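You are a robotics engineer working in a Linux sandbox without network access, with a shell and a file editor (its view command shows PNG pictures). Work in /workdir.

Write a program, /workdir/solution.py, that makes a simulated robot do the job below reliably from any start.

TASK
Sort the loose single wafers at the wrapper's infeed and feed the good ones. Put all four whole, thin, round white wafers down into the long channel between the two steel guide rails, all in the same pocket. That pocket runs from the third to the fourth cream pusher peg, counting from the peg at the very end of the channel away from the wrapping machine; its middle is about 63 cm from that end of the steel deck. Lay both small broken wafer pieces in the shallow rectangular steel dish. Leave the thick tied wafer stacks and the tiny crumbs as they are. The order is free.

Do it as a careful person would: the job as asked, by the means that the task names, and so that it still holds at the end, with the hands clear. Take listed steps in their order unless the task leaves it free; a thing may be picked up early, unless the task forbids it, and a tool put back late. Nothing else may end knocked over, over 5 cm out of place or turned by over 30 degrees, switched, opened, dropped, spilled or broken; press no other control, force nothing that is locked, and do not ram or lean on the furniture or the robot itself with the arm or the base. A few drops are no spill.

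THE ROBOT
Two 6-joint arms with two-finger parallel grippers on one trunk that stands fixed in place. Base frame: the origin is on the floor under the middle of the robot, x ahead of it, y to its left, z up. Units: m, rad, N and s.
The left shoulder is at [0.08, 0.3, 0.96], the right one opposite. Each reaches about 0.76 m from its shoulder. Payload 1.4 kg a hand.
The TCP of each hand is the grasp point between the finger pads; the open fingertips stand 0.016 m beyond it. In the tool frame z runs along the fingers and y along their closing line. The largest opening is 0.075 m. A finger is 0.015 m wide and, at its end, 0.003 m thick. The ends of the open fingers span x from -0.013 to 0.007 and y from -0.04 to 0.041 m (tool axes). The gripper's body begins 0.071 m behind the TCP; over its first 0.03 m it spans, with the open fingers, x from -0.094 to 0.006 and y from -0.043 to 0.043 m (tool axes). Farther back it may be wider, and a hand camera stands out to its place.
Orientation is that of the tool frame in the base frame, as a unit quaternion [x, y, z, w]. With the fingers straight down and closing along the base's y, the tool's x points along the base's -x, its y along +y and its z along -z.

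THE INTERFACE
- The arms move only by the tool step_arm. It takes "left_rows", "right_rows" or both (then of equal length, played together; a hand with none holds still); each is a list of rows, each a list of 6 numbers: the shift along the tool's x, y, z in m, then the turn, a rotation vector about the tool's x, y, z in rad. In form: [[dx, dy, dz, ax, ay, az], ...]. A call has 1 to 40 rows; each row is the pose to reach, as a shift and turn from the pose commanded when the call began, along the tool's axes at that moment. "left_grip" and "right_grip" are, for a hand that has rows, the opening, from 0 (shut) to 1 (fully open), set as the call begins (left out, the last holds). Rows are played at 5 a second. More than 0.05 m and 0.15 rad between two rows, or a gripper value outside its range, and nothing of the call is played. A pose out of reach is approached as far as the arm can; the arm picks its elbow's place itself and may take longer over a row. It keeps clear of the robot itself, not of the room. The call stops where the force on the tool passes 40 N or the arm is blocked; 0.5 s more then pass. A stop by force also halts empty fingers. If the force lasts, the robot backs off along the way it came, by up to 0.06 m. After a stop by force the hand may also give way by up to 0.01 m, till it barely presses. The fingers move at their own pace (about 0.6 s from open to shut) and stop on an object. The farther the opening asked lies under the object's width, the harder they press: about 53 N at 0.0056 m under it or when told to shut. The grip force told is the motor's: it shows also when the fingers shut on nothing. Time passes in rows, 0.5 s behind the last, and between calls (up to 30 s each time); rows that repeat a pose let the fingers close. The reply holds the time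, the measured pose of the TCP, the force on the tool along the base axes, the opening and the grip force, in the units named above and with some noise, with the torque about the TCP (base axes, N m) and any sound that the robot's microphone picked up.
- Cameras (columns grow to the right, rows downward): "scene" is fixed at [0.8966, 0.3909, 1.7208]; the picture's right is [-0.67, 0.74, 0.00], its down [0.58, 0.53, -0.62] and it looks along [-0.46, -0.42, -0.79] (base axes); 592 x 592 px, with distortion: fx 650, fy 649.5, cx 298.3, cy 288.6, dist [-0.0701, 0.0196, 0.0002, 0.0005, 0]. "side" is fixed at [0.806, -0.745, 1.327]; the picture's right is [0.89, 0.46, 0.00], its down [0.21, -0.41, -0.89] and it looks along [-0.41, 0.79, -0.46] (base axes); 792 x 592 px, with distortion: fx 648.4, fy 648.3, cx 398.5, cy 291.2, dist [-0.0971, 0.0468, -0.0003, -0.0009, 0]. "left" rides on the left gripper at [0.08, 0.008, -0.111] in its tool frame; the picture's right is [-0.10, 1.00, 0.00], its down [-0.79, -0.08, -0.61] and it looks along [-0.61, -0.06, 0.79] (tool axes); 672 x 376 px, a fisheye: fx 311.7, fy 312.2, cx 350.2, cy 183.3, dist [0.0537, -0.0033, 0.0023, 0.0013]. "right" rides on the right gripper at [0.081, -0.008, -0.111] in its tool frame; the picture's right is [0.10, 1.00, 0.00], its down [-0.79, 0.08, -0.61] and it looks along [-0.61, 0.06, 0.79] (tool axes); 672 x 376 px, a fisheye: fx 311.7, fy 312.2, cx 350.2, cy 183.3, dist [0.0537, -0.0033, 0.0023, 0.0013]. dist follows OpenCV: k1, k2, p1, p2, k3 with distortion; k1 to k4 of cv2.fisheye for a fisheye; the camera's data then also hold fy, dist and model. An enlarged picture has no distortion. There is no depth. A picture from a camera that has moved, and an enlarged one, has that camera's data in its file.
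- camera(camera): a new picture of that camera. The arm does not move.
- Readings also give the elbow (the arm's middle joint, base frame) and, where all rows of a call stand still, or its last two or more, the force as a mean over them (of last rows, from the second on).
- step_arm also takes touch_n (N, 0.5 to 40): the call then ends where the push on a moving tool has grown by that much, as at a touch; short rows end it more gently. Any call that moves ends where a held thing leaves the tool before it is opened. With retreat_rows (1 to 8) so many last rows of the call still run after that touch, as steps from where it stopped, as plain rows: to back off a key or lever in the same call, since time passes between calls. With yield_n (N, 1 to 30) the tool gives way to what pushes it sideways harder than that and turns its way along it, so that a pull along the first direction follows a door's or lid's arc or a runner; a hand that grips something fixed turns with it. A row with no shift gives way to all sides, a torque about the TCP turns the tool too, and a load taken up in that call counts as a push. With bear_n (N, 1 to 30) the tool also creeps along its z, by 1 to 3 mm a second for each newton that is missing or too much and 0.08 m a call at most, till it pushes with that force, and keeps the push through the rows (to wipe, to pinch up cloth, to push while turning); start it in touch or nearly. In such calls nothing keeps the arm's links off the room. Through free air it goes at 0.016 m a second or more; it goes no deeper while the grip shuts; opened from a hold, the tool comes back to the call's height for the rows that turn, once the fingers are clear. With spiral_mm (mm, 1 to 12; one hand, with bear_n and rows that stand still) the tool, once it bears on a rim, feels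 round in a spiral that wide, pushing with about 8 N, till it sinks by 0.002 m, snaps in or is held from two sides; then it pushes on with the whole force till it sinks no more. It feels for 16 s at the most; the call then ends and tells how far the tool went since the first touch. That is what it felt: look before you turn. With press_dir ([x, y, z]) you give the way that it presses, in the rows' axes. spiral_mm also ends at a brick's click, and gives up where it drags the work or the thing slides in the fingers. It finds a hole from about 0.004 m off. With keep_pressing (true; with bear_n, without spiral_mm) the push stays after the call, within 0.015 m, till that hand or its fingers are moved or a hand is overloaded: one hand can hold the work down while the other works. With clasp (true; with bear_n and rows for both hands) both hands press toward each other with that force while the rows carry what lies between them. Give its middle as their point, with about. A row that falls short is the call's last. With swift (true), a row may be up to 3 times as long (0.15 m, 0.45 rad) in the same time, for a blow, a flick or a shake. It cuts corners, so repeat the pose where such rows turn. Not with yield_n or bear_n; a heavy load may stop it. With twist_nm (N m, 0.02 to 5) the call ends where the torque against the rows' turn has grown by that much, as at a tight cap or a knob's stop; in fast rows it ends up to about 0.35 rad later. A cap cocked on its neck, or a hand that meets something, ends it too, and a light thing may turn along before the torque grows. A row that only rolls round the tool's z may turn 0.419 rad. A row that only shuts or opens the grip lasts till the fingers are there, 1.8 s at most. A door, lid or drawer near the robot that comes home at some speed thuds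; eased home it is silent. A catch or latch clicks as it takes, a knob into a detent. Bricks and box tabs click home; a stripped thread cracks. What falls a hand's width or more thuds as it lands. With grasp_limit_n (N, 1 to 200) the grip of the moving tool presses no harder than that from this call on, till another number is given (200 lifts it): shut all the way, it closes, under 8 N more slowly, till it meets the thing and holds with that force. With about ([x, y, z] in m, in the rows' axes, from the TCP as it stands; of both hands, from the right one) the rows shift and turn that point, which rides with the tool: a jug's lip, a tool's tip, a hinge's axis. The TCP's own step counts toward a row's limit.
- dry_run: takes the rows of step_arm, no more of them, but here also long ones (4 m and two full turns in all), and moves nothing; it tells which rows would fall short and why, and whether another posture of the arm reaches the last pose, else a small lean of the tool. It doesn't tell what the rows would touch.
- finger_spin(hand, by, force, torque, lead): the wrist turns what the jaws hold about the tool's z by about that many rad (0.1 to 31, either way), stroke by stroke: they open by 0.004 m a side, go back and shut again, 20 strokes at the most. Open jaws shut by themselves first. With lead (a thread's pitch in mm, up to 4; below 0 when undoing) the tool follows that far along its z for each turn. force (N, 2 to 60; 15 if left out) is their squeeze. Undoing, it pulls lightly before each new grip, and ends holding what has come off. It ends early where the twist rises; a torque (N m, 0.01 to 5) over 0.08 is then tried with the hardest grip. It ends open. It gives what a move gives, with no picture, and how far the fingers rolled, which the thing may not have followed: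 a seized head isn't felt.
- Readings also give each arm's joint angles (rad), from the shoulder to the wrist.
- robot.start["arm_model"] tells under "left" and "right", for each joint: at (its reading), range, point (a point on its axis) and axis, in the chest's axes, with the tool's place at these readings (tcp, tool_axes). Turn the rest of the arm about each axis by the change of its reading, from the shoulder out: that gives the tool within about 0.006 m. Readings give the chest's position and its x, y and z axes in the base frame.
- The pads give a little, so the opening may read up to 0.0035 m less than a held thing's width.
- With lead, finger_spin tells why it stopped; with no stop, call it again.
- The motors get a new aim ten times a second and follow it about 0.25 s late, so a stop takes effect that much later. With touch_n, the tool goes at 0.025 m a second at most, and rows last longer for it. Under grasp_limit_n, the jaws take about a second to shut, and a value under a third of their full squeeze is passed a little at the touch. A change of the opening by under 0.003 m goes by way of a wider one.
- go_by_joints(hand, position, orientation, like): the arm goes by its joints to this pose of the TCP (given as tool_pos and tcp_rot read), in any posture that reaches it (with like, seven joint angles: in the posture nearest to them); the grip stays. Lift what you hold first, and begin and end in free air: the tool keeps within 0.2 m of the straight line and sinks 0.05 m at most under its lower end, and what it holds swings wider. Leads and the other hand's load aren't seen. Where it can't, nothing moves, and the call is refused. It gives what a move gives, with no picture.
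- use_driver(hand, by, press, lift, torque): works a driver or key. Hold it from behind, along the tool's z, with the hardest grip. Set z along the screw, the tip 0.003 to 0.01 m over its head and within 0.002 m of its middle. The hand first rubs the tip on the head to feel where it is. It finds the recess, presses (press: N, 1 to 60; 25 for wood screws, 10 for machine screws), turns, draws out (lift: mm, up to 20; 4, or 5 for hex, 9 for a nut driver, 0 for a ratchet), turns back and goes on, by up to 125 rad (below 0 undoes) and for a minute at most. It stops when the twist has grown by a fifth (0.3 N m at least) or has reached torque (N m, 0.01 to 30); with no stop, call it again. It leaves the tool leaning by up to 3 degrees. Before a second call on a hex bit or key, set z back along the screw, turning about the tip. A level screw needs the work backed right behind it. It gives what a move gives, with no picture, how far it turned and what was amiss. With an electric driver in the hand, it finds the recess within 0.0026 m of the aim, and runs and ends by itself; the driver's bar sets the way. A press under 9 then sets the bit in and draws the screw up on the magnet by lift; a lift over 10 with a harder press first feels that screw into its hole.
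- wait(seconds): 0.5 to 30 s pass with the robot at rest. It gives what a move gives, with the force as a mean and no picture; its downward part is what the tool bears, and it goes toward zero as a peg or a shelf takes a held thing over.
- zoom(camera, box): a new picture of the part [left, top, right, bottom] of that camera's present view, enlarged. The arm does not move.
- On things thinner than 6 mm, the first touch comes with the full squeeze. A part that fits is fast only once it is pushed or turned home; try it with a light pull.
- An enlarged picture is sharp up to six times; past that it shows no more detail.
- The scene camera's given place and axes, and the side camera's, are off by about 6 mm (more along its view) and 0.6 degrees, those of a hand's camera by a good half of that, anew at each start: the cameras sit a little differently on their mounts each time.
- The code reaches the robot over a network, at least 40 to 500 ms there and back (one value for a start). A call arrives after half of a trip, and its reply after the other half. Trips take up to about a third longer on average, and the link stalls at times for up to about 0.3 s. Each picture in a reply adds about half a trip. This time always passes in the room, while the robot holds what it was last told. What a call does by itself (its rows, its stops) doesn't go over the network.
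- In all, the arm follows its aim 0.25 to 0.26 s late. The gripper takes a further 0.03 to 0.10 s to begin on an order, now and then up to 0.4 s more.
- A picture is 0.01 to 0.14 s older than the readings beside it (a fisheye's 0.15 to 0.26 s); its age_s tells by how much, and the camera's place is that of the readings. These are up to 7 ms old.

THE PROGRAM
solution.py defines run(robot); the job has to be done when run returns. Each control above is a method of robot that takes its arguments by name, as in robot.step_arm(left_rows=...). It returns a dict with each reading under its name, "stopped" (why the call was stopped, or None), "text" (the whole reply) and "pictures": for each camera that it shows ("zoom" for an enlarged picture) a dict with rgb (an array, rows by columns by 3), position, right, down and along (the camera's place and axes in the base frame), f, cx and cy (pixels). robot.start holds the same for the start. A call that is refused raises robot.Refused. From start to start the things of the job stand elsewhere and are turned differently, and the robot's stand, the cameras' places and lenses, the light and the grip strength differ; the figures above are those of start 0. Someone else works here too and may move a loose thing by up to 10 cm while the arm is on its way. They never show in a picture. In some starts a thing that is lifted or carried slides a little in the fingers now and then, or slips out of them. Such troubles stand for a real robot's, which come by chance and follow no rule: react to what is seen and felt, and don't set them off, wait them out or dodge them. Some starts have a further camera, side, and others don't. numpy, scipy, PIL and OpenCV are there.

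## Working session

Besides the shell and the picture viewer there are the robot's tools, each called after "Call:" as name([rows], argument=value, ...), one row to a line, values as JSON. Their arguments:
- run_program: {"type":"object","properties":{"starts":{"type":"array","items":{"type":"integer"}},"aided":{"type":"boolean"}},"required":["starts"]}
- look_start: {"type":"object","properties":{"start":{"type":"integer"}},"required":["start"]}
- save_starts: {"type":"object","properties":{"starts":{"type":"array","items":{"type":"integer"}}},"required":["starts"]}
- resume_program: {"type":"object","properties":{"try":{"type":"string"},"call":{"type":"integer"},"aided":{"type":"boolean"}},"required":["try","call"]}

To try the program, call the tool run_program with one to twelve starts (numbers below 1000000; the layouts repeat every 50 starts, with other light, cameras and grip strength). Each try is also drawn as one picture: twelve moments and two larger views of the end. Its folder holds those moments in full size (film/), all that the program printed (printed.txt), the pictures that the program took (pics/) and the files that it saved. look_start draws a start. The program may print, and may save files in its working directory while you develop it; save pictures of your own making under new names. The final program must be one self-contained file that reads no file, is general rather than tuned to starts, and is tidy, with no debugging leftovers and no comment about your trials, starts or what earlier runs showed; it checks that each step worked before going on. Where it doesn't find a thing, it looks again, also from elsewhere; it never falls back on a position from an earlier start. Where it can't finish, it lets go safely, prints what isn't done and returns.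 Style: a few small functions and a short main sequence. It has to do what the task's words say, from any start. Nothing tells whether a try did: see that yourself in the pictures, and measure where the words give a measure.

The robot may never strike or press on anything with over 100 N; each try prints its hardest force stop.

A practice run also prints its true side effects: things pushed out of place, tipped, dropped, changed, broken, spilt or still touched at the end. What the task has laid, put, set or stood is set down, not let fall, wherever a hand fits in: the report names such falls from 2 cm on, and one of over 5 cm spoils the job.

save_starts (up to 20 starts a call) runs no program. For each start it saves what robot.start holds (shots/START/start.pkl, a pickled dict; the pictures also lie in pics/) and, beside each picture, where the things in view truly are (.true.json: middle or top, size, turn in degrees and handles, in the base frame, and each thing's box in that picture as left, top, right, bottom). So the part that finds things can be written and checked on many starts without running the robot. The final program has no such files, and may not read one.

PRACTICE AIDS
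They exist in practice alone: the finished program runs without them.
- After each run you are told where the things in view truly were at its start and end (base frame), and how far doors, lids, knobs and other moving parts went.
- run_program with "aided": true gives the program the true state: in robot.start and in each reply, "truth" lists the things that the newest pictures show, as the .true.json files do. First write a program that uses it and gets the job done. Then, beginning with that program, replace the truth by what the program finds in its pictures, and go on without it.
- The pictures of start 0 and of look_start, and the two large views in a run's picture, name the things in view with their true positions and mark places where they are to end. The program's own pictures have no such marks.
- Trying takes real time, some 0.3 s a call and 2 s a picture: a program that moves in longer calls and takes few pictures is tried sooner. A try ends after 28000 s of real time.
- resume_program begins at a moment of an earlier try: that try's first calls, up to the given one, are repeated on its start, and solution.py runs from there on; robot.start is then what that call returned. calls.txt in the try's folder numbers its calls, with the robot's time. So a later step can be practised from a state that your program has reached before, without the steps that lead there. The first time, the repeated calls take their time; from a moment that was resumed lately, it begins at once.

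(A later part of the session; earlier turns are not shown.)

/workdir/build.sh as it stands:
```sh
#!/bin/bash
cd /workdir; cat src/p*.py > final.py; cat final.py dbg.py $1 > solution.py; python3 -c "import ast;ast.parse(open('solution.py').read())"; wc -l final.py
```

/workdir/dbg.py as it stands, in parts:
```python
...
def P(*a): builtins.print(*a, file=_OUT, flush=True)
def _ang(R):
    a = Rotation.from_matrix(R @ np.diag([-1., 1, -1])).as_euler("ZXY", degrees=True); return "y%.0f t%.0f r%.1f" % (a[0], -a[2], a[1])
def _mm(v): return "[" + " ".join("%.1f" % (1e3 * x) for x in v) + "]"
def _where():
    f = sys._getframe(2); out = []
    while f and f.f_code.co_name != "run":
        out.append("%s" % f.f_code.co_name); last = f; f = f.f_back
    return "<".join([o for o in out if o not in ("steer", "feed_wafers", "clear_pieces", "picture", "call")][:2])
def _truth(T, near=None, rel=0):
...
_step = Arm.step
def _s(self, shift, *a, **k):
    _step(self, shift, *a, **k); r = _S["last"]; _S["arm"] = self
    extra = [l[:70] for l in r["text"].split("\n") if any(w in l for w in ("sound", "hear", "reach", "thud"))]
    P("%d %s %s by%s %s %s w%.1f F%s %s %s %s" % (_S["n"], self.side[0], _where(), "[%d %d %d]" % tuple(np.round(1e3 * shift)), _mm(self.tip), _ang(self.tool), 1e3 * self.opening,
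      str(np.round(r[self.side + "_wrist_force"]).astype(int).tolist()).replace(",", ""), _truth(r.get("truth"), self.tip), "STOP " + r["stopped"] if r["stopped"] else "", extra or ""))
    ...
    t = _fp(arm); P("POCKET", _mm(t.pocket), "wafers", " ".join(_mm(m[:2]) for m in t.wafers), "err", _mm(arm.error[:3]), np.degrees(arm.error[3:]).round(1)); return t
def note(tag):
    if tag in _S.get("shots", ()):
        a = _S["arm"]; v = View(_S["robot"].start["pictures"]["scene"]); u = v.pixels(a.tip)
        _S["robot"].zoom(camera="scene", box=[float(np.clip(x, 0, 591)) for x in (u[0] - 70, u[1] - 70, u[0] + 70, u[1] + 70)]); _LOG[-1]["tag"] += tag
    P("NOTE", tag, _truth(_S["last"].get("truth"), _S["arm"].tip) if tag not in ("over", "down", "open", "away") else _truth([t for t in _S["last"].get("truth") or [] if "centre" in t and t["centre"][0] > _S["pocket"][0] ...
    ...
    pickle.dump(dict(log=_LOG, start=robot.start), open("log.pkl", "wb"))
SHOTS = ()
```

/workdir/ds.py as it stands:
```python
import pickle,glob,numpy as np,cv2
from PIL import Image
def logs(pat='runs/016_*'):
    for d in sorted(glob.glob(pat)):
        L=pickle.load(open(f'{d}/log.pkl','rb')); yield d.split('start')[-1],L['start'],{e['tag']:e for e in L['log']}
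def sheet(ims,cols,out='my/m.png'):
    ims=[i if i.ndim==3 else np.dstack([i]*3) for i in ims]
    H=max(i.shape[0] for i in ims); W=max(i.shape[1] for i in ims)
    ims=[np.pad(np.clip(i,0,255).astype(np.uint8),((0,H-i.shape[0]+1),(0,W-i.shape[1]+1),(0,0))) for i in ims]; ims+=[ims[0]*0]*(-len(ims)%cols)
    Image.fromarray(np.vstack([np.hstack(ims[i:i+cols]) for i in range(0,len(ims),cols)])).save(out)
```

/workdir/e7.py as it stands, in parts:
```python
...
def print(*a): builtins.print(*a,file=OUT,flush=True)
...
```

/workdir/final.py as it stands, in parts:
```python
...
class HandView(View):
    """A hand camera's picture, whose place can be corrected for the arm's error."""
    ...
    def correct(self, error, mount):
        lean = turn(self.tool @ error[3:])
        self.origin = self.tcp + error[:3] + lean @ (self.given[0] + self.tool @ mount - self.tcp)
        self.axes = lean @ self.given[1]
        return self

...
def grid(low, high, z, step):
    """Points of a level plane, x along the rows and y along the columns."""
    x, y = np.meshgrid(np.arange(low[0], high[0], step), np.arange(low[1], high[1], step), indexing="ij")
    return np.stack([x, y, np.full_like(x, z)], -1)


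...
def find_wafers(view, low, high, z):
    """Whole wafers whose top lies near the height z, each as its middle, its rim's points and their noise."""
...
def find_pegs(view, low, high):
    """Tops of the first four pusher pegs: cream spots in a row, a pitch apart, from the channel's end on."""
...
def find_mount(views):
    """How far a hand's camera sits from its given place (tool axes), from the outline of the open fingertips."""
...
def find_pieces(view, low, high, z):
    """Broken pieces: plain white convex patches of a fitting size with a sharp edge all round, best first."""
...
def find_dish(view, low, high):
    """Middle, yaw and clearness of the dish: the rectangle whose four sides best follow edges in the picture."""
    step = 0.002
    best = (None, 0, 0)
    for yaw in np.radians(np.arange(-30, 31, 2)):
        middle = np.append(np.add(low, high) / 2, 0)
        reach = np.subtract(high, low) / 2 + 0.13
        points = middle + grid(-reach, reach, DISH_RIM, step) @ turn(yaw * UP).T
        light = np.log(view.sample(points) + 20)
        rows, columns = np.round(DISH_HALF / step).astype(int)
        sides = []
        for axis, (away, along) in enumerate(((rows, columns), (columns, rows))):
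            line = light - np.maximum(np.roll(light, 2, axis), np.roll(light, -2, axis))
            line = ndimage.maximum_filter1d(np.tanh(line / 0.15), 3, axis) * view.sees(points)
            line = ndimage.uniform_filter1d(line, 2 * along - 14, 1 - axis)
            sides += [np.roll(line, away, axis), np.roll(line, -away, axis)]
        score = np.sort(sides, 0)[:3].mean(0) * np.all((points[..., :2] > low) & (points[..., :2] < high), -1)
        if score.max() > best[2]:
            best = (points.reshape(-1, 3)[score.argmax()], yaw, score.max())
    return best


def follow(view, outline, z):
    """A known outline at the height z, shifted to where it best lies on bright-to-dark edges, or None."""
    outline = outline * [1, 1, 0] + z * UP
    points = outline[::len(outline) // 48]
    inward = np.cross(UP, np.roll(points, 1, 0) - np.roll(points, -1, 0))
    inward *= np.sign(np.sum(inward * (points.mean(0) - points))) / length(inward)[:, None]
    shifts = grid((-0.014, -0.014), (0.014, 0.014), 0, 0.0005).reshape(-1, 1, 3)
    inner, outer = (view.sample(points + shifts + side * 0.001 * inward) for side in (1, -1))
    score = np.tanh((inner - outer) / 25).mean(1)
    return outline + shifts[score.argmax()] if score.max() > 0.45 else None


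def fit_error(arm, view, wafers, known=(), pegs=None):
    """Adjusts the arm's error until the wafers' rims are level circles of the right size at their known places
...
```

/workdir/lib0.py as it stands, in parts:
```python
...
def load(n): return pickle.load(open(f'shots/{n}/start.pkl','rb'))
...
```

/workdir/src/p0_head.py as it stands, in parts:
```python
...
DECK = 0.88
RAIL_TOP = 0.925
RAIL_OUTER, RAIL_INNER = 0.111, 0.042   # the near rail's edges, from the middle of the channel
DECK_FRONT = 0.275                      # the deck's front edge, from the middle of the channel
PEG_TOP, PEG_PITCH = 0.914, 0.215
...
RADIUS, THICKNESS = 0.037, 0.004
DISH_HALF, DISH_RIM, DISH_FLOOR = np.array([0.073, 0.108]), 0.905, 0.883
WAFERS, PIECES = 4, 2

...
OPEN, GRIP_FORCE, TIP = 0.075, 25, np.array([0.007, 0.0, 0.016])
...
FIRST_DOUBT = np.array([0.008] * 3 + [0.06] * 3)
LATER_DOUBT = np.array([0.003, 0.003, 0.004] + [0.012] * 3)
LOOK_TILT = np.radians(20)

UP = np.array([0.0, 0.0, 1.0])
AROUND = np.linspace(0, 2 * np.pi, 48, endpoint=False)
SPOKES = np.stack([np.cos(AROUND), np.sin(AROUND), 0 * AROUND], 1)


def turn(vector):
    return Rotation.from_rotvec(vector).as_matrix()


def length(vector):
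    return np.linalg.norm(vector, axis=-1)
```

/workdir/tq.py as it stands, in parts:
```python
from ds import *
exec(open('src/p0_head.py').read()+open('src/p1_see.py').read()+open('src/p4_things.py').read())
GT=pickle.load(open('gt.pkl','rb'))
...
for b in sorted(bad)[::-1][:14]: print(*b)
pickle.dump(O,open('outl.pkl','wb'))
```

View /workdir/my/m.png

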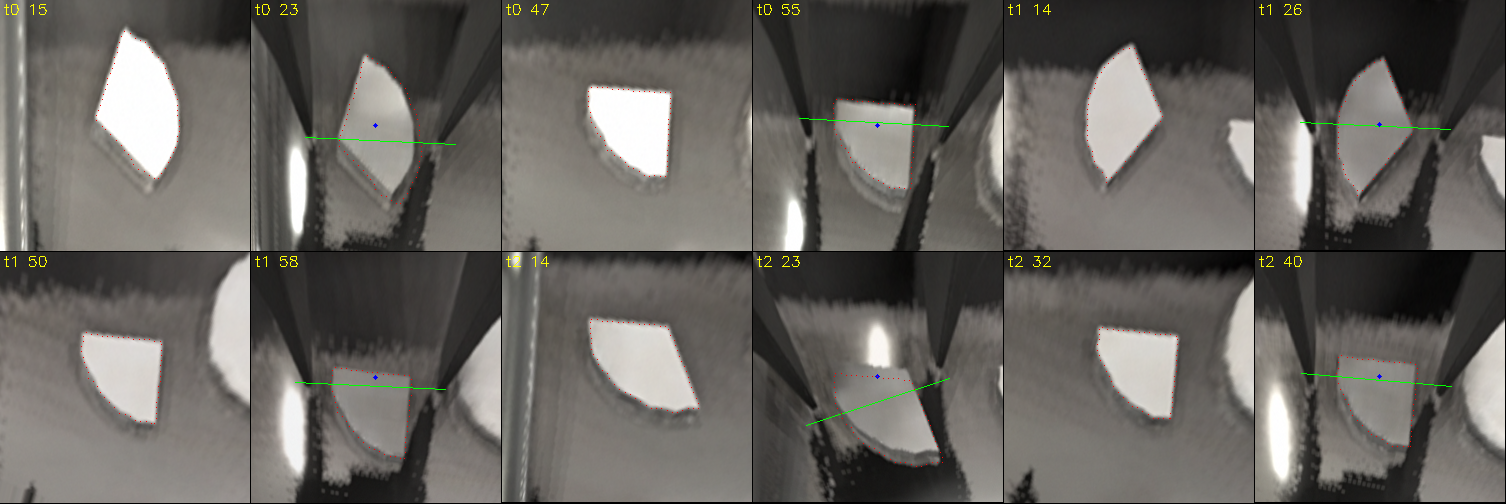

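```bash
cd /workdir
cat > src/p6_arm.py <<'EOF'
# ---------------------------------------------------------------- moving

class Missed(Exception):
    """A thing was not where it had been seen, was not gripped, or left the fingers."""


def facing(yaw, tilt):
    """Tool axes with level jaws, the fingers leaning by tilt from straight down toward the heading yaw."""
    return turn(yaw * UP) @ turn([0, -tilt, 0]) @ np.diag([-1.0, 1.0, -1.0])


def heading(yaw):
    return np.array([np.cos(yaw), np.sin(yaw), 0.0])


def at_height(place, z):
    return np.append(place[:2], z)


class Arm:
    """An arm, steered by the lower corner of its fingertips and turned as its yaw and tilt say. Its readings are off
    by an error (a shift in the base's axes and a turn in the tool's), which is learnt from its pictures."""

    def __init__(self, robot, side):
        self.robot, self.side = robot, side
        self.shoulder = np.array([0.06, 0.3 if side == "left" else -0.3, 0.96])
        self.error, self.prior, self.doubt = np.zeros(6), np.zeros(6), FIRST_DOUBT
        self.mount, self.open_views = np.zeros(3), []
        self.yaw, self.tilt, self.load = 0.0, 0.0, 0.0
        self.read(robot.start)
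        self.home = self.tip

    def read(self, reply):
        self.read_tcp = np.array(reply[self.side + "_tool_pos"])
        self.read_tool = Rotation.from_quat(reply[self.side + "_tcp_rot"]).as_matrix()
        self.opening = reply[self.side + "_gripper_width"]

    @property
    def tool(self):
        return self.read_tool @ turn(self.error[3:])

    @property
    def tip(self):
        return self.read_tcp + self.error[:3] + self.tool @ TIP

    def easy_yaw(self, place):
        return np.arctan2(*(place - self.shoulder)[1::-1]) / 2

    def reaches(self, tip, tool):
        """Whether the pose leaves the elbow short of straight and the wrist short of its stop."""
        raw = tool @ turn(-self.error[3:])
        joint = tip - tool @ TIP - self.error[:3] - raw @ [0.0438, 0, 0.1665] - self.shoulder
        link = np.arctan2(raw[2, 2], raw[:, 2] @ heading(np.arctan2(joint[1], joint[0])))
        out, up = length(joint[:2]) - 0.02 - 0.074 * np.cos(link), joint[2] - 0.074 * np.sin(link)
        span = np.hypot(out, up)
        return span < 0.509 and np.arctan2(up, out) - np.arccos((span ** 2 - 0.0062) / (0.504 * span)) - link < 1.72

    def least_tilt(self, tip, yaw, least):
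        """The least tilt, from the given one on, with which a place is reached; infinite if there is none."""
        tilts = np.arange(least, np.radians(78), np.radians(0.5))
        return next((tilt for tilt in tilts if self.reaches(tip, facing(yaw, tilt))), np.inf)

    def step(self, shift, spin, pace, rest, **options):
        """Moves on from the last command by a shift and a turn in the base's axes, and checks that the load is held."""
        way = np.concatenate([self.read_tool.T @ shift, self.read_tool.T @ spin])
        count = int(min(max(length(shift) / pace, length(spin) / 0.12), 39 - rest)) + 1
        options[self.side + "_rows"] = [(way * min(1, (row + 1) / count)).tolist() for row in range(count + rest)]
        self.read(self.robot.step_arm(**options))
        if self.opening < self.load - 0.008:
            self.load = 0.0
            raise Missed("it left the fingers")

    def steer(self, tip, pace=0.04, rest=1):
        """One step toward a place, with more tilt where the reach needs it."""
        tilt = self.least_tilt(tip, self.yaw, self.tilt)
        tool = facing(self.yaw, tilt if tilt < np.inf else self.tilt)
        spin = Rotation.from_matrix(tool @ self.tool.T).as_rotvec()
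        self.step(tip - self.tip - (tool - self.tool) @ TIP, spin, pace, rest)

    def move(self, tip, within=0.01, pace=0.04):
        """Goes to a place, and makes up for what the soft joints fall short by."""
        for _ in range(4):
            self.steer(tip, pace, rest=2)
            if length(tip - self.tip) < within:
                break

    def feel(self, place, way, doubt=0.01):
        """Creeps along a way through a place until the hand meets something. Tells whether it did so near the place."""
        gone = [(self.tip - place) @ way]
        while gone[-1] < doubt and len(gone) < 30:
            self.steer(place + (gone[-1] + 0.003) * way)
            gone.append((self.tip - place) @ way)
            span = 2 if gone[-1] > -doubt else 5
            if len(gone) > span + 1 and gone[-1] - gone[-1 - span] < 0.0015:
                return gone[-1] > -doubt
        return False

    def glide(self, place):
        """Goes to a place on the surface that the fingertips rest on. They would jam on it, so they keep just clear."""
        for _ in range(24):
            miss, height = at_height(place - self.tip, 0), self.tip[2] - place[2]
            if length(miss) < 0.0012:
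                break
            stride = min(1, 0.004 / length(miss)) if 0.0005 < height < 0.0032 else 0
            self.steer(self.tip + stride * miss + (0.0018 - height) * UP)
        for _ in range(6):
            if self.tip[2] > place[2] + 0.0006:
                self.steer(at_height(place, self.tip[2] - 0.0015))

    def grip(self, opening):
        self.load = 0.0
        self.step(0 * UP, 0 * UP, 1, 7, grasp_limit_n=GRIP_FORCE, **{self.side + "_grip": min(opening / OPEN, 1.0)})

    def hold(self, width):
        """Shuts the fingers, and checks that they stop on something that wide."""
        self.grip(0)
        if abs(self.opening - width) > 0.008:
            raise Missed("the fingers did not get it")
        self.load = self.opening

    def withdraw(self):
        """Lets go where the hand is, rises clear of the rails and the dish, and opens."""
        self.grip(self.opening + 0.014)
        self.move(at_height(self.tip, max(self.tip[2], RAIL_TOP + 0.03)), pace=0.01)
        if self.opening < OPEN - 0.001:
            self.grip(OPEN)

    def picture(self):
        picture = self.robot.camera(camera=self.side)["pictures"][self.side]
        view = HandView(picture, self.read_tcp, self.read_tool)
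        if len(self.open_views) < 3 and self.opening > OPEN - 0.001:
            self.open_views.append(view)
            self.mount = find_mount(self.open_views)
        return view.correct(self.error, self.mount)


EOF
cat > src/p7_job.py <<'EOF'
# ---------------------------------------------------------------- keeping track

class Unfinished(Exception):
    """Something that the job needs cannot be found."""


class Table:
    """What is known of the infeed: the pocket, the dish, and the loose wafers, which also serve as landmarks."""

    def __init__(self, front):
        self.pocket, self.dish, self.wafers = None, None, []
        self.low, self.high = (front + 0.03, -0.6), (front + 0.26, 0.65)

    def forget(self, place):
        self.wafers = [wafer for wafer in self.wafers if length(wafer - place) > 0.04]

    def from_dish(self, place):
        """How far outside the dish's rim a place lies."""
        if self.dish is None:
            return np.inf
        middle, yaw = self.dish
        return np.max(np.abs((place - middle) @ turn(yaw * UP))[:2] - DISH_HALF)

    def room(self, place):
        """How far a place on the deck is from the dish, the rail and the wafers."""
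        wafers = [length((place - wafer)[:2]) - RADIUS for wafer in self.wafers]
        return min(self.from_dish(place) - 0.008, self.pocket[0] - RAIL_OUTER - 0.015 - place[0], *wafers)


def look(arm, table):
    """Takes a picture, corrects the arm by the wafers in it and notes where they lie. Returns it and them."""
    view = arm.picture()
    for lost in (True, False, False) if arm.doubt is FIRST_DOUBT else (False, False):
        wafers = find_wafers(view, table.low, table.high, DECK + THICKNESS)
        known = [(index, place) for index, wafer in enumerate(wafers) for place in table.wafers
                 if not lost and length(place - wafer[0]) < 0.04]
        middles, _ = fit_error(arm, view, wafers, known)
    for middle in middles:
        if all(length(middle - place) > 0.005 for place in table.wafers):
            table.forget(middle)
            table.wafers.append(middle)
    if len(middles) > 1:
        arm.doubt = LATER_DOUBT
    arm.prior = arm.error
    return view, middles


def rise_to(arm, x, y, z=1.06, tilt=20):
    """Takes the hand to a place high over the deck's front edge, from where its camera overlooks the deck."""
    arm.yaw, arm.tilt = 0.0, np.radians(tilt)
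    arm.move(np.array([x, y, z]))


def park(arm):
    rise_to(arm, *arm.home[:2])


def find_pocket(arm):
    """Surveys the wafers and the row of pegs, from one place after another."""
    for y in (-0.25, -0.2, -0.3, -0.15, -0.35):
        table = Table(arm.home[0])
        rise_to(arm, arm.home[0] + 0.02, y + 0.05)
        view, wafers = look(arm, table)
        if len(wafers) < 2:
            continue
        rise_to(arm, arm.home[0] + 0.12, y - 0.05, 1.12, tilt=30)
        far, row = arm.picture(), np.median(wafers, 0)[0]
        pegs = find_pegs(far, (row + 0.08, -0.9), (row + 0.32, 0.3))
        if pegs is None:
            continue
        arm.prior, arm.doubt = np.zeros(6), FIRST_DOUBT
        wafers = find_wafers(view, table.low, table.high, DECK + THICKNESS)
        table.wafers, pegs = fit_error(arm, view, wafers, pegs=(far, pegs))
        arm.prior, arm.doubt = arm.error, LATER_DOUBT
        x, y, _ = pegs.mean(0)
        table.pocket = np.array([x, y + PEG_PITCH / 2, DECK])
        table.low, table.high = (x - DECK_FRONT - 0.02, -0.6), (x - RAIL_OUTER, 0.65)
        return table
    raise Unfinished("the pocket was not found")


def overlook(arm, table, offset):
    """Looks at the deck from above, so far along it from the pocket."""
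    rise_to(arm, table.pocket[0] - 0.335, table.pocket[1] + offset)
    return look(arm, table)


# ---------------------------------------------------------------- picking and setting down

def hover(arm, table, place):
    """Looks at a place on the deck from close by."""
    arm.yaw, arm.tilt = arm.easy_yaw(place), np.radians(25)
    arm.move(place - 0.03 * heading(arm.yaw) + 0.045 * UP)
    return look(arm, table)


def plan_grip(arm, table, outline, least):
    """Yaw, tilt, place and width of a grip whose fingertips have room, and meet the outline at its outermost
    points, opposite each other: on slanting edges a thin thing squirts out."""
    middle, stations, plans = outline.mean(0), np.arange(-0.02, 0.0201, 0.001), []
    for swing in np.radians(range(-52, 53, 4)):
        yaw = arm.easy_yaw(middle) + swing
        along, across, _ = ((outline - middle) @ turn(yaw * UP)).T
        under = np.abs(along - stations[:, None]) < 0.0012
        chords = ndimage.uniform_filter1d(np.where(under, across, -1).max(1) - np.where(under, across, 1).min(1), 3)
        station, width = stations[chords.argmax()], np.ptp(across)
        place = middle + turn(yaw * UP) @ [station - 0.0015, across.min() + width / 2, 0]
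        tilt = arm.least_tilt(place + 0.01 * UP, yaw, least)
        reach = min(width + 0.02, OPEN) / 2 + 0.003
        room = min(table.room(place + turn(yaw * UP) @ [x, y, 0]) for x in (-0.015, 0.005) for y in (-reach, reach))
        grip = 4 * width - 3 * chords.max() + 0.4 * abs(station)
        ease = 0.005 * abs(swing) + 0.04 * (tilt - least) + 2 * max(0.006 - room, 0)
        plans.append((grip + ease, yaw, tilt, place, width))
    return min(plans, key=lambda plan: plan[0])[1:]


def pick(arm, table, outline, least):
    """Grips a thin thing with the fingertips down on the deck, and lifts it. A whole wafer leaves the open fingers
    no room to come down beside it, so they come down short of it and glide in."""
    yaw, tilt, place, width = plan_grip(arm, table, outline, least)
    if tilt > np.radians(52):
        raise Missed("it is out of reach")
    arm.yaw, arm.tilt = yaw, tilt
    start = place - (0.022 if width > 0.06 else 0) * heading(yaw)
    if width < 0.06:
        arm.move(start + 0.04 * UP)
        arm.grip(width + 0.02)
    arm.move(start + 0.01 * UP, 0.004)
    if not arm.feel(start - THICKNESS * UP, -UP):
        raise Missed("the fingertips did not find the deck")
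    floor = arm.tip[2]
    for _ in range(3):
        seen = follow(arm.picture(), outline, floor + THICKNESS)
        if seen is None:
            raise Missed("it is no longer there")
        place, outline = at_height(place + seen[0] - outline[0], floor), seen
        if length(place - arm.tip) < 0.002:
            break
        arm.glide(place)
    note("pinch")
    arm.hold(width)
    arm.move(arm.tip + 0.02 * UP, pace=0.008)
    note("lift")


def set_down(arm, spot, clear):
    """Carries the load at a clear height to a spot on the deck or in the dish, and lets go once it rests there."""
    arm.move(at_height(arm.tip, clear), pace=0.015)
    arm.yaw = arm.easy_yaw(spot)
    arm.move(at_height(spot, clear), pace=0.025)
    arm.move(spot + 0.014 * UP, 0.004, 0.01)
    arm.feel(spot, -UP)
    note("set")
    arm.withdraw()


# ---------------------------------------------------------------- the broken pieces

def loose_pieces(view, table):
    """The pieces in a picture that lie on the deck, outside the dish."""
    pieces = find_pieces(view, table.low, table.high, DECK + THICKNESS)
    return [(middle, outline) for middle, outline in pieces
            if table.from_dish(middle) > 0 and all(length(middle - wafer) > RADIUS for wafer in table.wafers)]


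def seek_piece(arm, table, expected):
    """Finds the dish and a piece outside it. While one is expected, it looks from one place after another."""
    table.dish, x, y = None, *table.pocket[:2]
    for offset in (0.32, 0.24, 0.4, 0.16, 0.05):
        view, _ = overlook(arm, table, offset)
        if table.dish is None:
            table.dish = find_dish(view, (x - 0.28, y + 0.1), (x - 0.15, y + 0.6))
        pieces = loose_pieces(view, table) if table.dish else []
        if pieces:
            return max((middle for middle, _ in pieces), key=lambda middle: middle[1])
        if table.dish and not expected:
            break
    return None


def bin_piece(arm, table, place, side):
    view, _ = hover(arm, table, place)
    outline = next((outline for middle, outline in loose_pieces(view, table) if length(middle - place) < 0.025), None)
    if outline is None:
        raise Missed("it is no longer there")
    pick(arm, table, outline, np.radians(18))
    middle, yaw = table.dish
    set_down(arm, at_height(middle, DISH_FLOOR) + side * 0.035 * heading(yaw + np.pi / 2), DISH_RIM + 0.02)


def clear_pieces(arm, table):
    """Lays the broken pieces in the dish. Returns how many are left over."""
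    left = PIECES
    overlook(arm, table, 0.16)
    for _ in range(PIECES + RETRIES):
        place = seek_piece(arm, table, left > 0)
        if place is None:
            break
        try:
            bin_piece(arm, table, place, (-1) ** left)
            left -= 1
        except Missed as miss:
            print(f"Trying a piece again: {miss}.")
            arm.withdraw()
    park(arm)
    return max(left, place is not None)


# ---------------------------------------------------------------- the whole wafers

def plan_release(arm, table):
    """The pose in which the arm gets the fingertips deepest into the pocket, past the near rail's edge and with
    the camera clear of the deck. Returns the fingertips' place, the yaw and the tilt."""
    spot = table.pocket + [0, 0.04 * np.sign(arm.shoulder[1]), 0]
    plans = [(np.inf, spot + UP, 0, 0)]
    for yaw, tilt in itertools.product(np.radians(range(-24, 25, 3)), np.radians(range(55, 72))):
        edge = RAIL_TOP - (RAIL_INNER - 0.039 * abs(np.sin(yaw))) / np.cos(yaw) / np.tan(tilt)
        camera = DECK + 0.026 + 0.076 * np.sin(tilt) - 0.142 * np.cos(tilt)
        tip = at_height(spot, max(edge, camera))
        if arm.reaches(tip, facing(yaw, tilt)):
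            plans.append((tip[2] + 0.005 * abs(yaw), tip, yaw, tilt))
    return min(plans, key=lambda plan: plan[0])[1:]


def feel_channel(arm, spot, yaw):
    """The x of the channel's middle, from a light touch of the shut fingertips on the near rail's outer face."""
    arm.yaw, arm.tilt = yaw, np.radians(55)
    lead = RAIL_OUTER + 0.013 * np.cos(arm.tilt) * np.cos(yaw)
    face = np.array([spot[0] - lead, spot[1], 0.906])
    arm.move(face + [-0.04, 0, 0.05])
    arm.grip(0)
    arm.move(face - [0.033, 0, 0], 0.005, 0.02)
    felt, middle = arm.feel(face, heading(0), 0.025), arm.tip[0] + lead
    arm.move(face + [-0.04, 0, 0.03])
    arm.grip(OPEN)
    if not felt:
        raise Unfinished("the guide rail was not felt")
    return middle


def pick_wafer(arm, table, place, least):
    _, seen = hover(arm, table, place)
    table.forget(place)
    seen = [middle for middle in seen if length(middle - place) < 0.02]
    if not seen:
        raise Missed("it is no longer there")
    pick(arm, table, seen[0] + RADIUS * SPOKES, least)


def hand_over(helper, arm, table, place):
    """Has the other arm lay a wafer where the arm that feeds the pocket can pick it."""
    spot = np.array([table.pocket[0] - 0.215, 0.02 * np.sign(arm.shoulder[1]), DECK])
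    park(arm)
    try:
        pick_wafer(helper, table, place, helper.least_tilt(spot, helper.easy_yaw(spot), np.radians(25)))
        set_down(helper, spot, DECK + 0.025)
    except Missed:
        helper.withdraw()
    overlook(helper, table, -table.pocket[1])
    park(helper)


def lay_wafer(arm, tip, yaw, tilt):
    """Takes the wafer over the rail and down into the channel, its near edge first: aslant it has room to spare."""
    over = at_height(tip, RAIL_TOP + 0.03)
    before = over - [RAIL_OUTER + RADIUS + 0.015, 0, 0]
    arm.yaw = yaw
    arm.move(at_height(before, DECK + 0.025), pace=0.025)
    arm.tilt = tilt
    arm.move(before, pace=0.025)
    note("held")
    arm.move(over, 0.003, 0.025)
    note("over")
    arm.move(at_height(tip, RAIL_TOP + 0.005), 0.003, 0.01)
    arm.feel(tip, -UP)
    note("down")
    arm.withdraw()
    arm.move(before)
    note("away")


def seek_wafers(arms, table, expected):
    """Looks over the deck for wafers; while one is expected, from one place after another."""
    for index, offsets in enumerate(((-0.05, -0.3, -0.17), (0.12, 0.3))[:1 + expected]):
        for offset in offsets[:2 + expected]:
            if not table.wafers:
                overlook(arms[index], table, offset)
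        park(arms[index])


def feed_wafers(arms, table):
    """Lays the whole wafers in the pocket, one on another. Returns how many are left over."""
    arm, helper = sorted(arms, key=lambda arm: plan_release(arm, table)[0][2] + 0.01 * (arm.side == "left"))
    tip, yaw, tilt = plan_release(arm, table)
    tip[0], error, left = feel_channel(arm, tip, yaw), arm.error, WAFERS
    for _ in range(2 * WAFERS + RETRIES):
        if not table.wafers:
            seek_wafers(arms, table, left > 0)
        if not table.wafers:
            break
        place = min(table.wafers, key=lambda place: abs(place[1] - tip[1]))
        if arm.least_tilt(place, arm.easy_yaw(place), 0) > np.radians(40):
            hand_over(helper, arm, table, place)
            continue
        try:
            pick_wafer(arm, table, place, tilt - np.radians(30))
            arm.error = error
            lay_wafer(arm, tip, yaw, tilt)
            left -= 1
        except Missed as miss:
            print(f"Trying a wafer again: {miss}.")
            arm.withdraw()
    rise_to(arm, tip[0] - 0.22, tip[1], 1.12, 30)
    arm.picture()
    park(arm)
    return max(left, len(table.wafers))


def run(robot):
    right, left = Arm(robot, "right"), Arm(robot, "left")
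    for arm in (right, left):
        park(arm)
    table = find_pocket(right)
    park(right)
    pieces = clear_pieces(left, table)
    wafers = feed_wafers((right, left), table)
    print("left over", pieces, wafers)
EOF
python3 - <<'EOF'
s=open('src/p4_things.py').read()
s=s.replace('''    """Middle, yaw and clearness of the dish: the rectangle whose four sides best follow edges in the picture."""
    step = 0.002
    best = (None, 0, 0)
''','''    """Middle and yaw of the dish, the rectangle whose sides best follow bright lines in the picture, or None."""
    step, best, least = 0.002, None, 0.45
''').replace('''        if score.max() > best[2]:
            best = (points.reshape(-1, 3)[score.argmax()], yaw, score.max())
''','''        if score.max() > least:
            best, least = (points.reshape(-1, 3)[score.argmax()], yaw), score.max()
''')
s=s.replace('''    shifts = grid((-0.014''','''    near = np.sum(inward * (points - view.origin), 1) > 0.04   # here the lower edge shows as well
    points, inward = np.concatenate([points, points[near] - THICKNESS * UP]), np.concatenate([inward, inward[near]])
    shifts = grid((-0.014''').replace("score.max() > 0.45 else","score.max() > 0.35 else")
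open('src/p4_things.py','w').write(s)
s=open('src/p0_head.py').read()
s=s.replace("LOOK_TILT = np.radians(20)\n","").replace("WAFERS, PIECES = 4, 2","WAFERS, PIECES, RETRIES = 4, 2, 8")
open('src/p0_head.py','w').write(s)
s=open('dbg.py').read()
s=s.replace('''    _step(self, shift, *a, **k); r = _S["last"]; _S["arm"] = self
''','''    try: _step(self, shift, *a, **k)
    finally: _after(self, shift)
def _after(self, shift):
    r = _S["last"]; _S["arm"] = self
''').replace('("steer", "feed_wafers"','("steer", "_s", "feed_wafers"')
s=s.replace('''def _mm(v)''','''def print(*a): P("PRINT", *a); builtins.print(*a)
def _mm(v)''')
s=s.replace('''def note(tag):
''','''def note(tag):
    if tag == "held" and HELD: _S["arm"].picture(); _LOG[-1]["tag"] += tag
''').replace("SHOTS = ()","SHOTS = (); HELD = True")
open('dbg.py','w').write(s)
EOF
cat > tpl.py <<'EOF'
from ds import *
exec(open('final.py').read())
O=pickle.load(open('outl.pkl','rb')); ims=[]
class R: start={'left_tool_pos':[.4,.3,.9],'left_tcp_rot':[0,1,0,0],'left_gripper_width':.075}
a=Arm(R,'left'); t=Table(.4); t.pocket=np.array([.85,0,.88])
O.append((np.array([.55,0,.884]),np.array([.55,0,.884])+RADIUS*SPOKES))
for m,o in O:
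    yaw,tilt,pl,w=plan_grip(a,t,o,np.radians(18)); im=np.zeros((160,160,3),np.uint8)
    px=lambda p:tuple(int(x) for x in ((p-m)[1::-1]+.04)/.0005)
    for p in o: cv2.circle(im,px(p),0,(255,255,255),-1)
    cv2.line(im,px(pl+.03*heading(yaw+np.pi/2)),px(pl-.03*heading(yaw+np.pi/2)),(0,255,0),1)
    im=im[::-1,::-1].copy(); cv2.putText(im,'%.0f t%.0f'%(np.degrees(yaw),np.degrees(tilt)),(3,14),0,0.5,(255,255,0),1); ims.append(im)
sheet(ims,8)
EOF
./build.sh; time python3 tpl.py
```

```text
779 final.py
real	0m0.686s
user	0m0.681s
sys	0m0.085s
```

View /workdir/my/m.png

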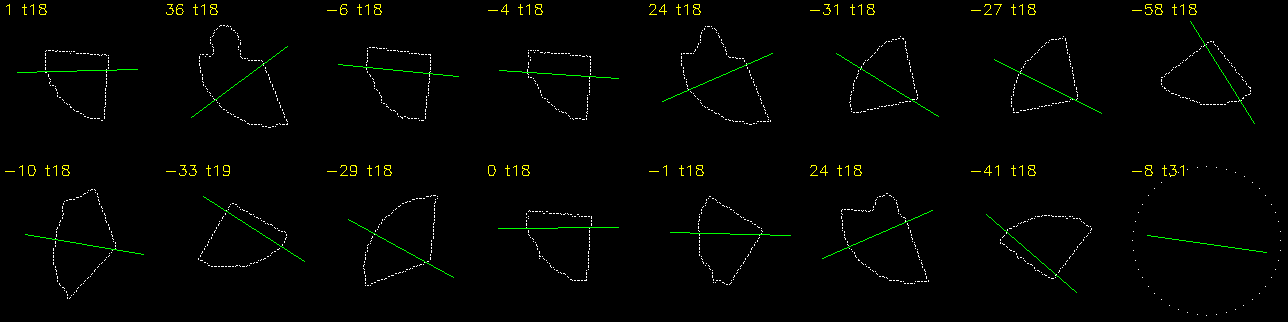

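```bash
cd /workdir; python3 - <<'EOF'
s=open('src/p7_job.py').read()
s=s.replace("grip = 4 * width - 3 * chords.max() + 0.4 * abs(station)","grip = 3 * width - 2 * chords.max() + 0.8 * abs(station)")
s=s.replace("ease = 0.005 * abs(swing) + 0.04 * (tilt - least)","ease = 0.002 * abs(swing) + 0.015 * (tilt - least)")
s=s.replace("seen[0] + RADIUS * SPOKES, least","seen[0] + RIM, least").replace("place - 0.03 * heading(arm.yaw) + 0.045","place - 0.035 * heading(arm.yaw) + 0.045")
open('src/p7_job.py','w').write(s)
s=open('src/p0_head.py').read()
s=s.replace('''AROUND = np.linspace(0, 2 * np.pi, 48, endpoint=False)
SPOKES = np.stack([np.cos(AROUND), np.sin(AROUND), 0 * AROUND], 1)
''','''RIM = RADIUS * np.array([[np.cos(angle), np.sin(angle), 0] for angle in np.radians(np.arange(0, 360, 0.5))])
SPOKES = RIM[::15] / RADIUS
''')
open('src/p0_head.py','w').write(s)
EOF
sed -i 's/+RADIUS\*SPOKES/+RIM/' tpl.py; ./build.sh; python3 tpl.py
cat > sm.py <<'EOF'
import sys,re,glob
# compact summary of a run's out.txt
for d in sorted(glob.glob(f'runs/{sys.argv[1]}_*')):
    L=open(d+'/out.txt').read().split('\n'); o=[]; n=0
    for l in L:
        m=re.match(r'(\d+) ',l)
        if m: n=m.group(1)
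        if l.startswith('PRINT'): o.append(f'<{n} {l[6:]}>')
        elif l.startswith('CHANNEL'): o.append(l[8:].replace('felt ','f').replace('seen ','s'))
        elif 'STOP' in l: o.append(f'<{n} '+l[l.index('STOP'):][:110]+'>')
        elif 'out of reach' in l: o.append(f'<{n} reach {l.split()[2]}>')
        elif l.startswith('NOTE down'):
            w=re.findall(r's\[(\S+) (\S+) (\S+)\] t(\d+)',l)
            if w: w=max(w,key=lambda a:float(a[2])); o.append('D(%d,%d,%d t%s)'%(float(w[0]),float(w[1]),float(w[2]),w[3]))
        elif l.startswith('NOTE lift'): o.append('L'+l.split()[-1][1:])
        elif 'Error' in l: o.append(l)
    print(d[5:],n,' '.join(o))
EOF
```

```text
779 final.py
```

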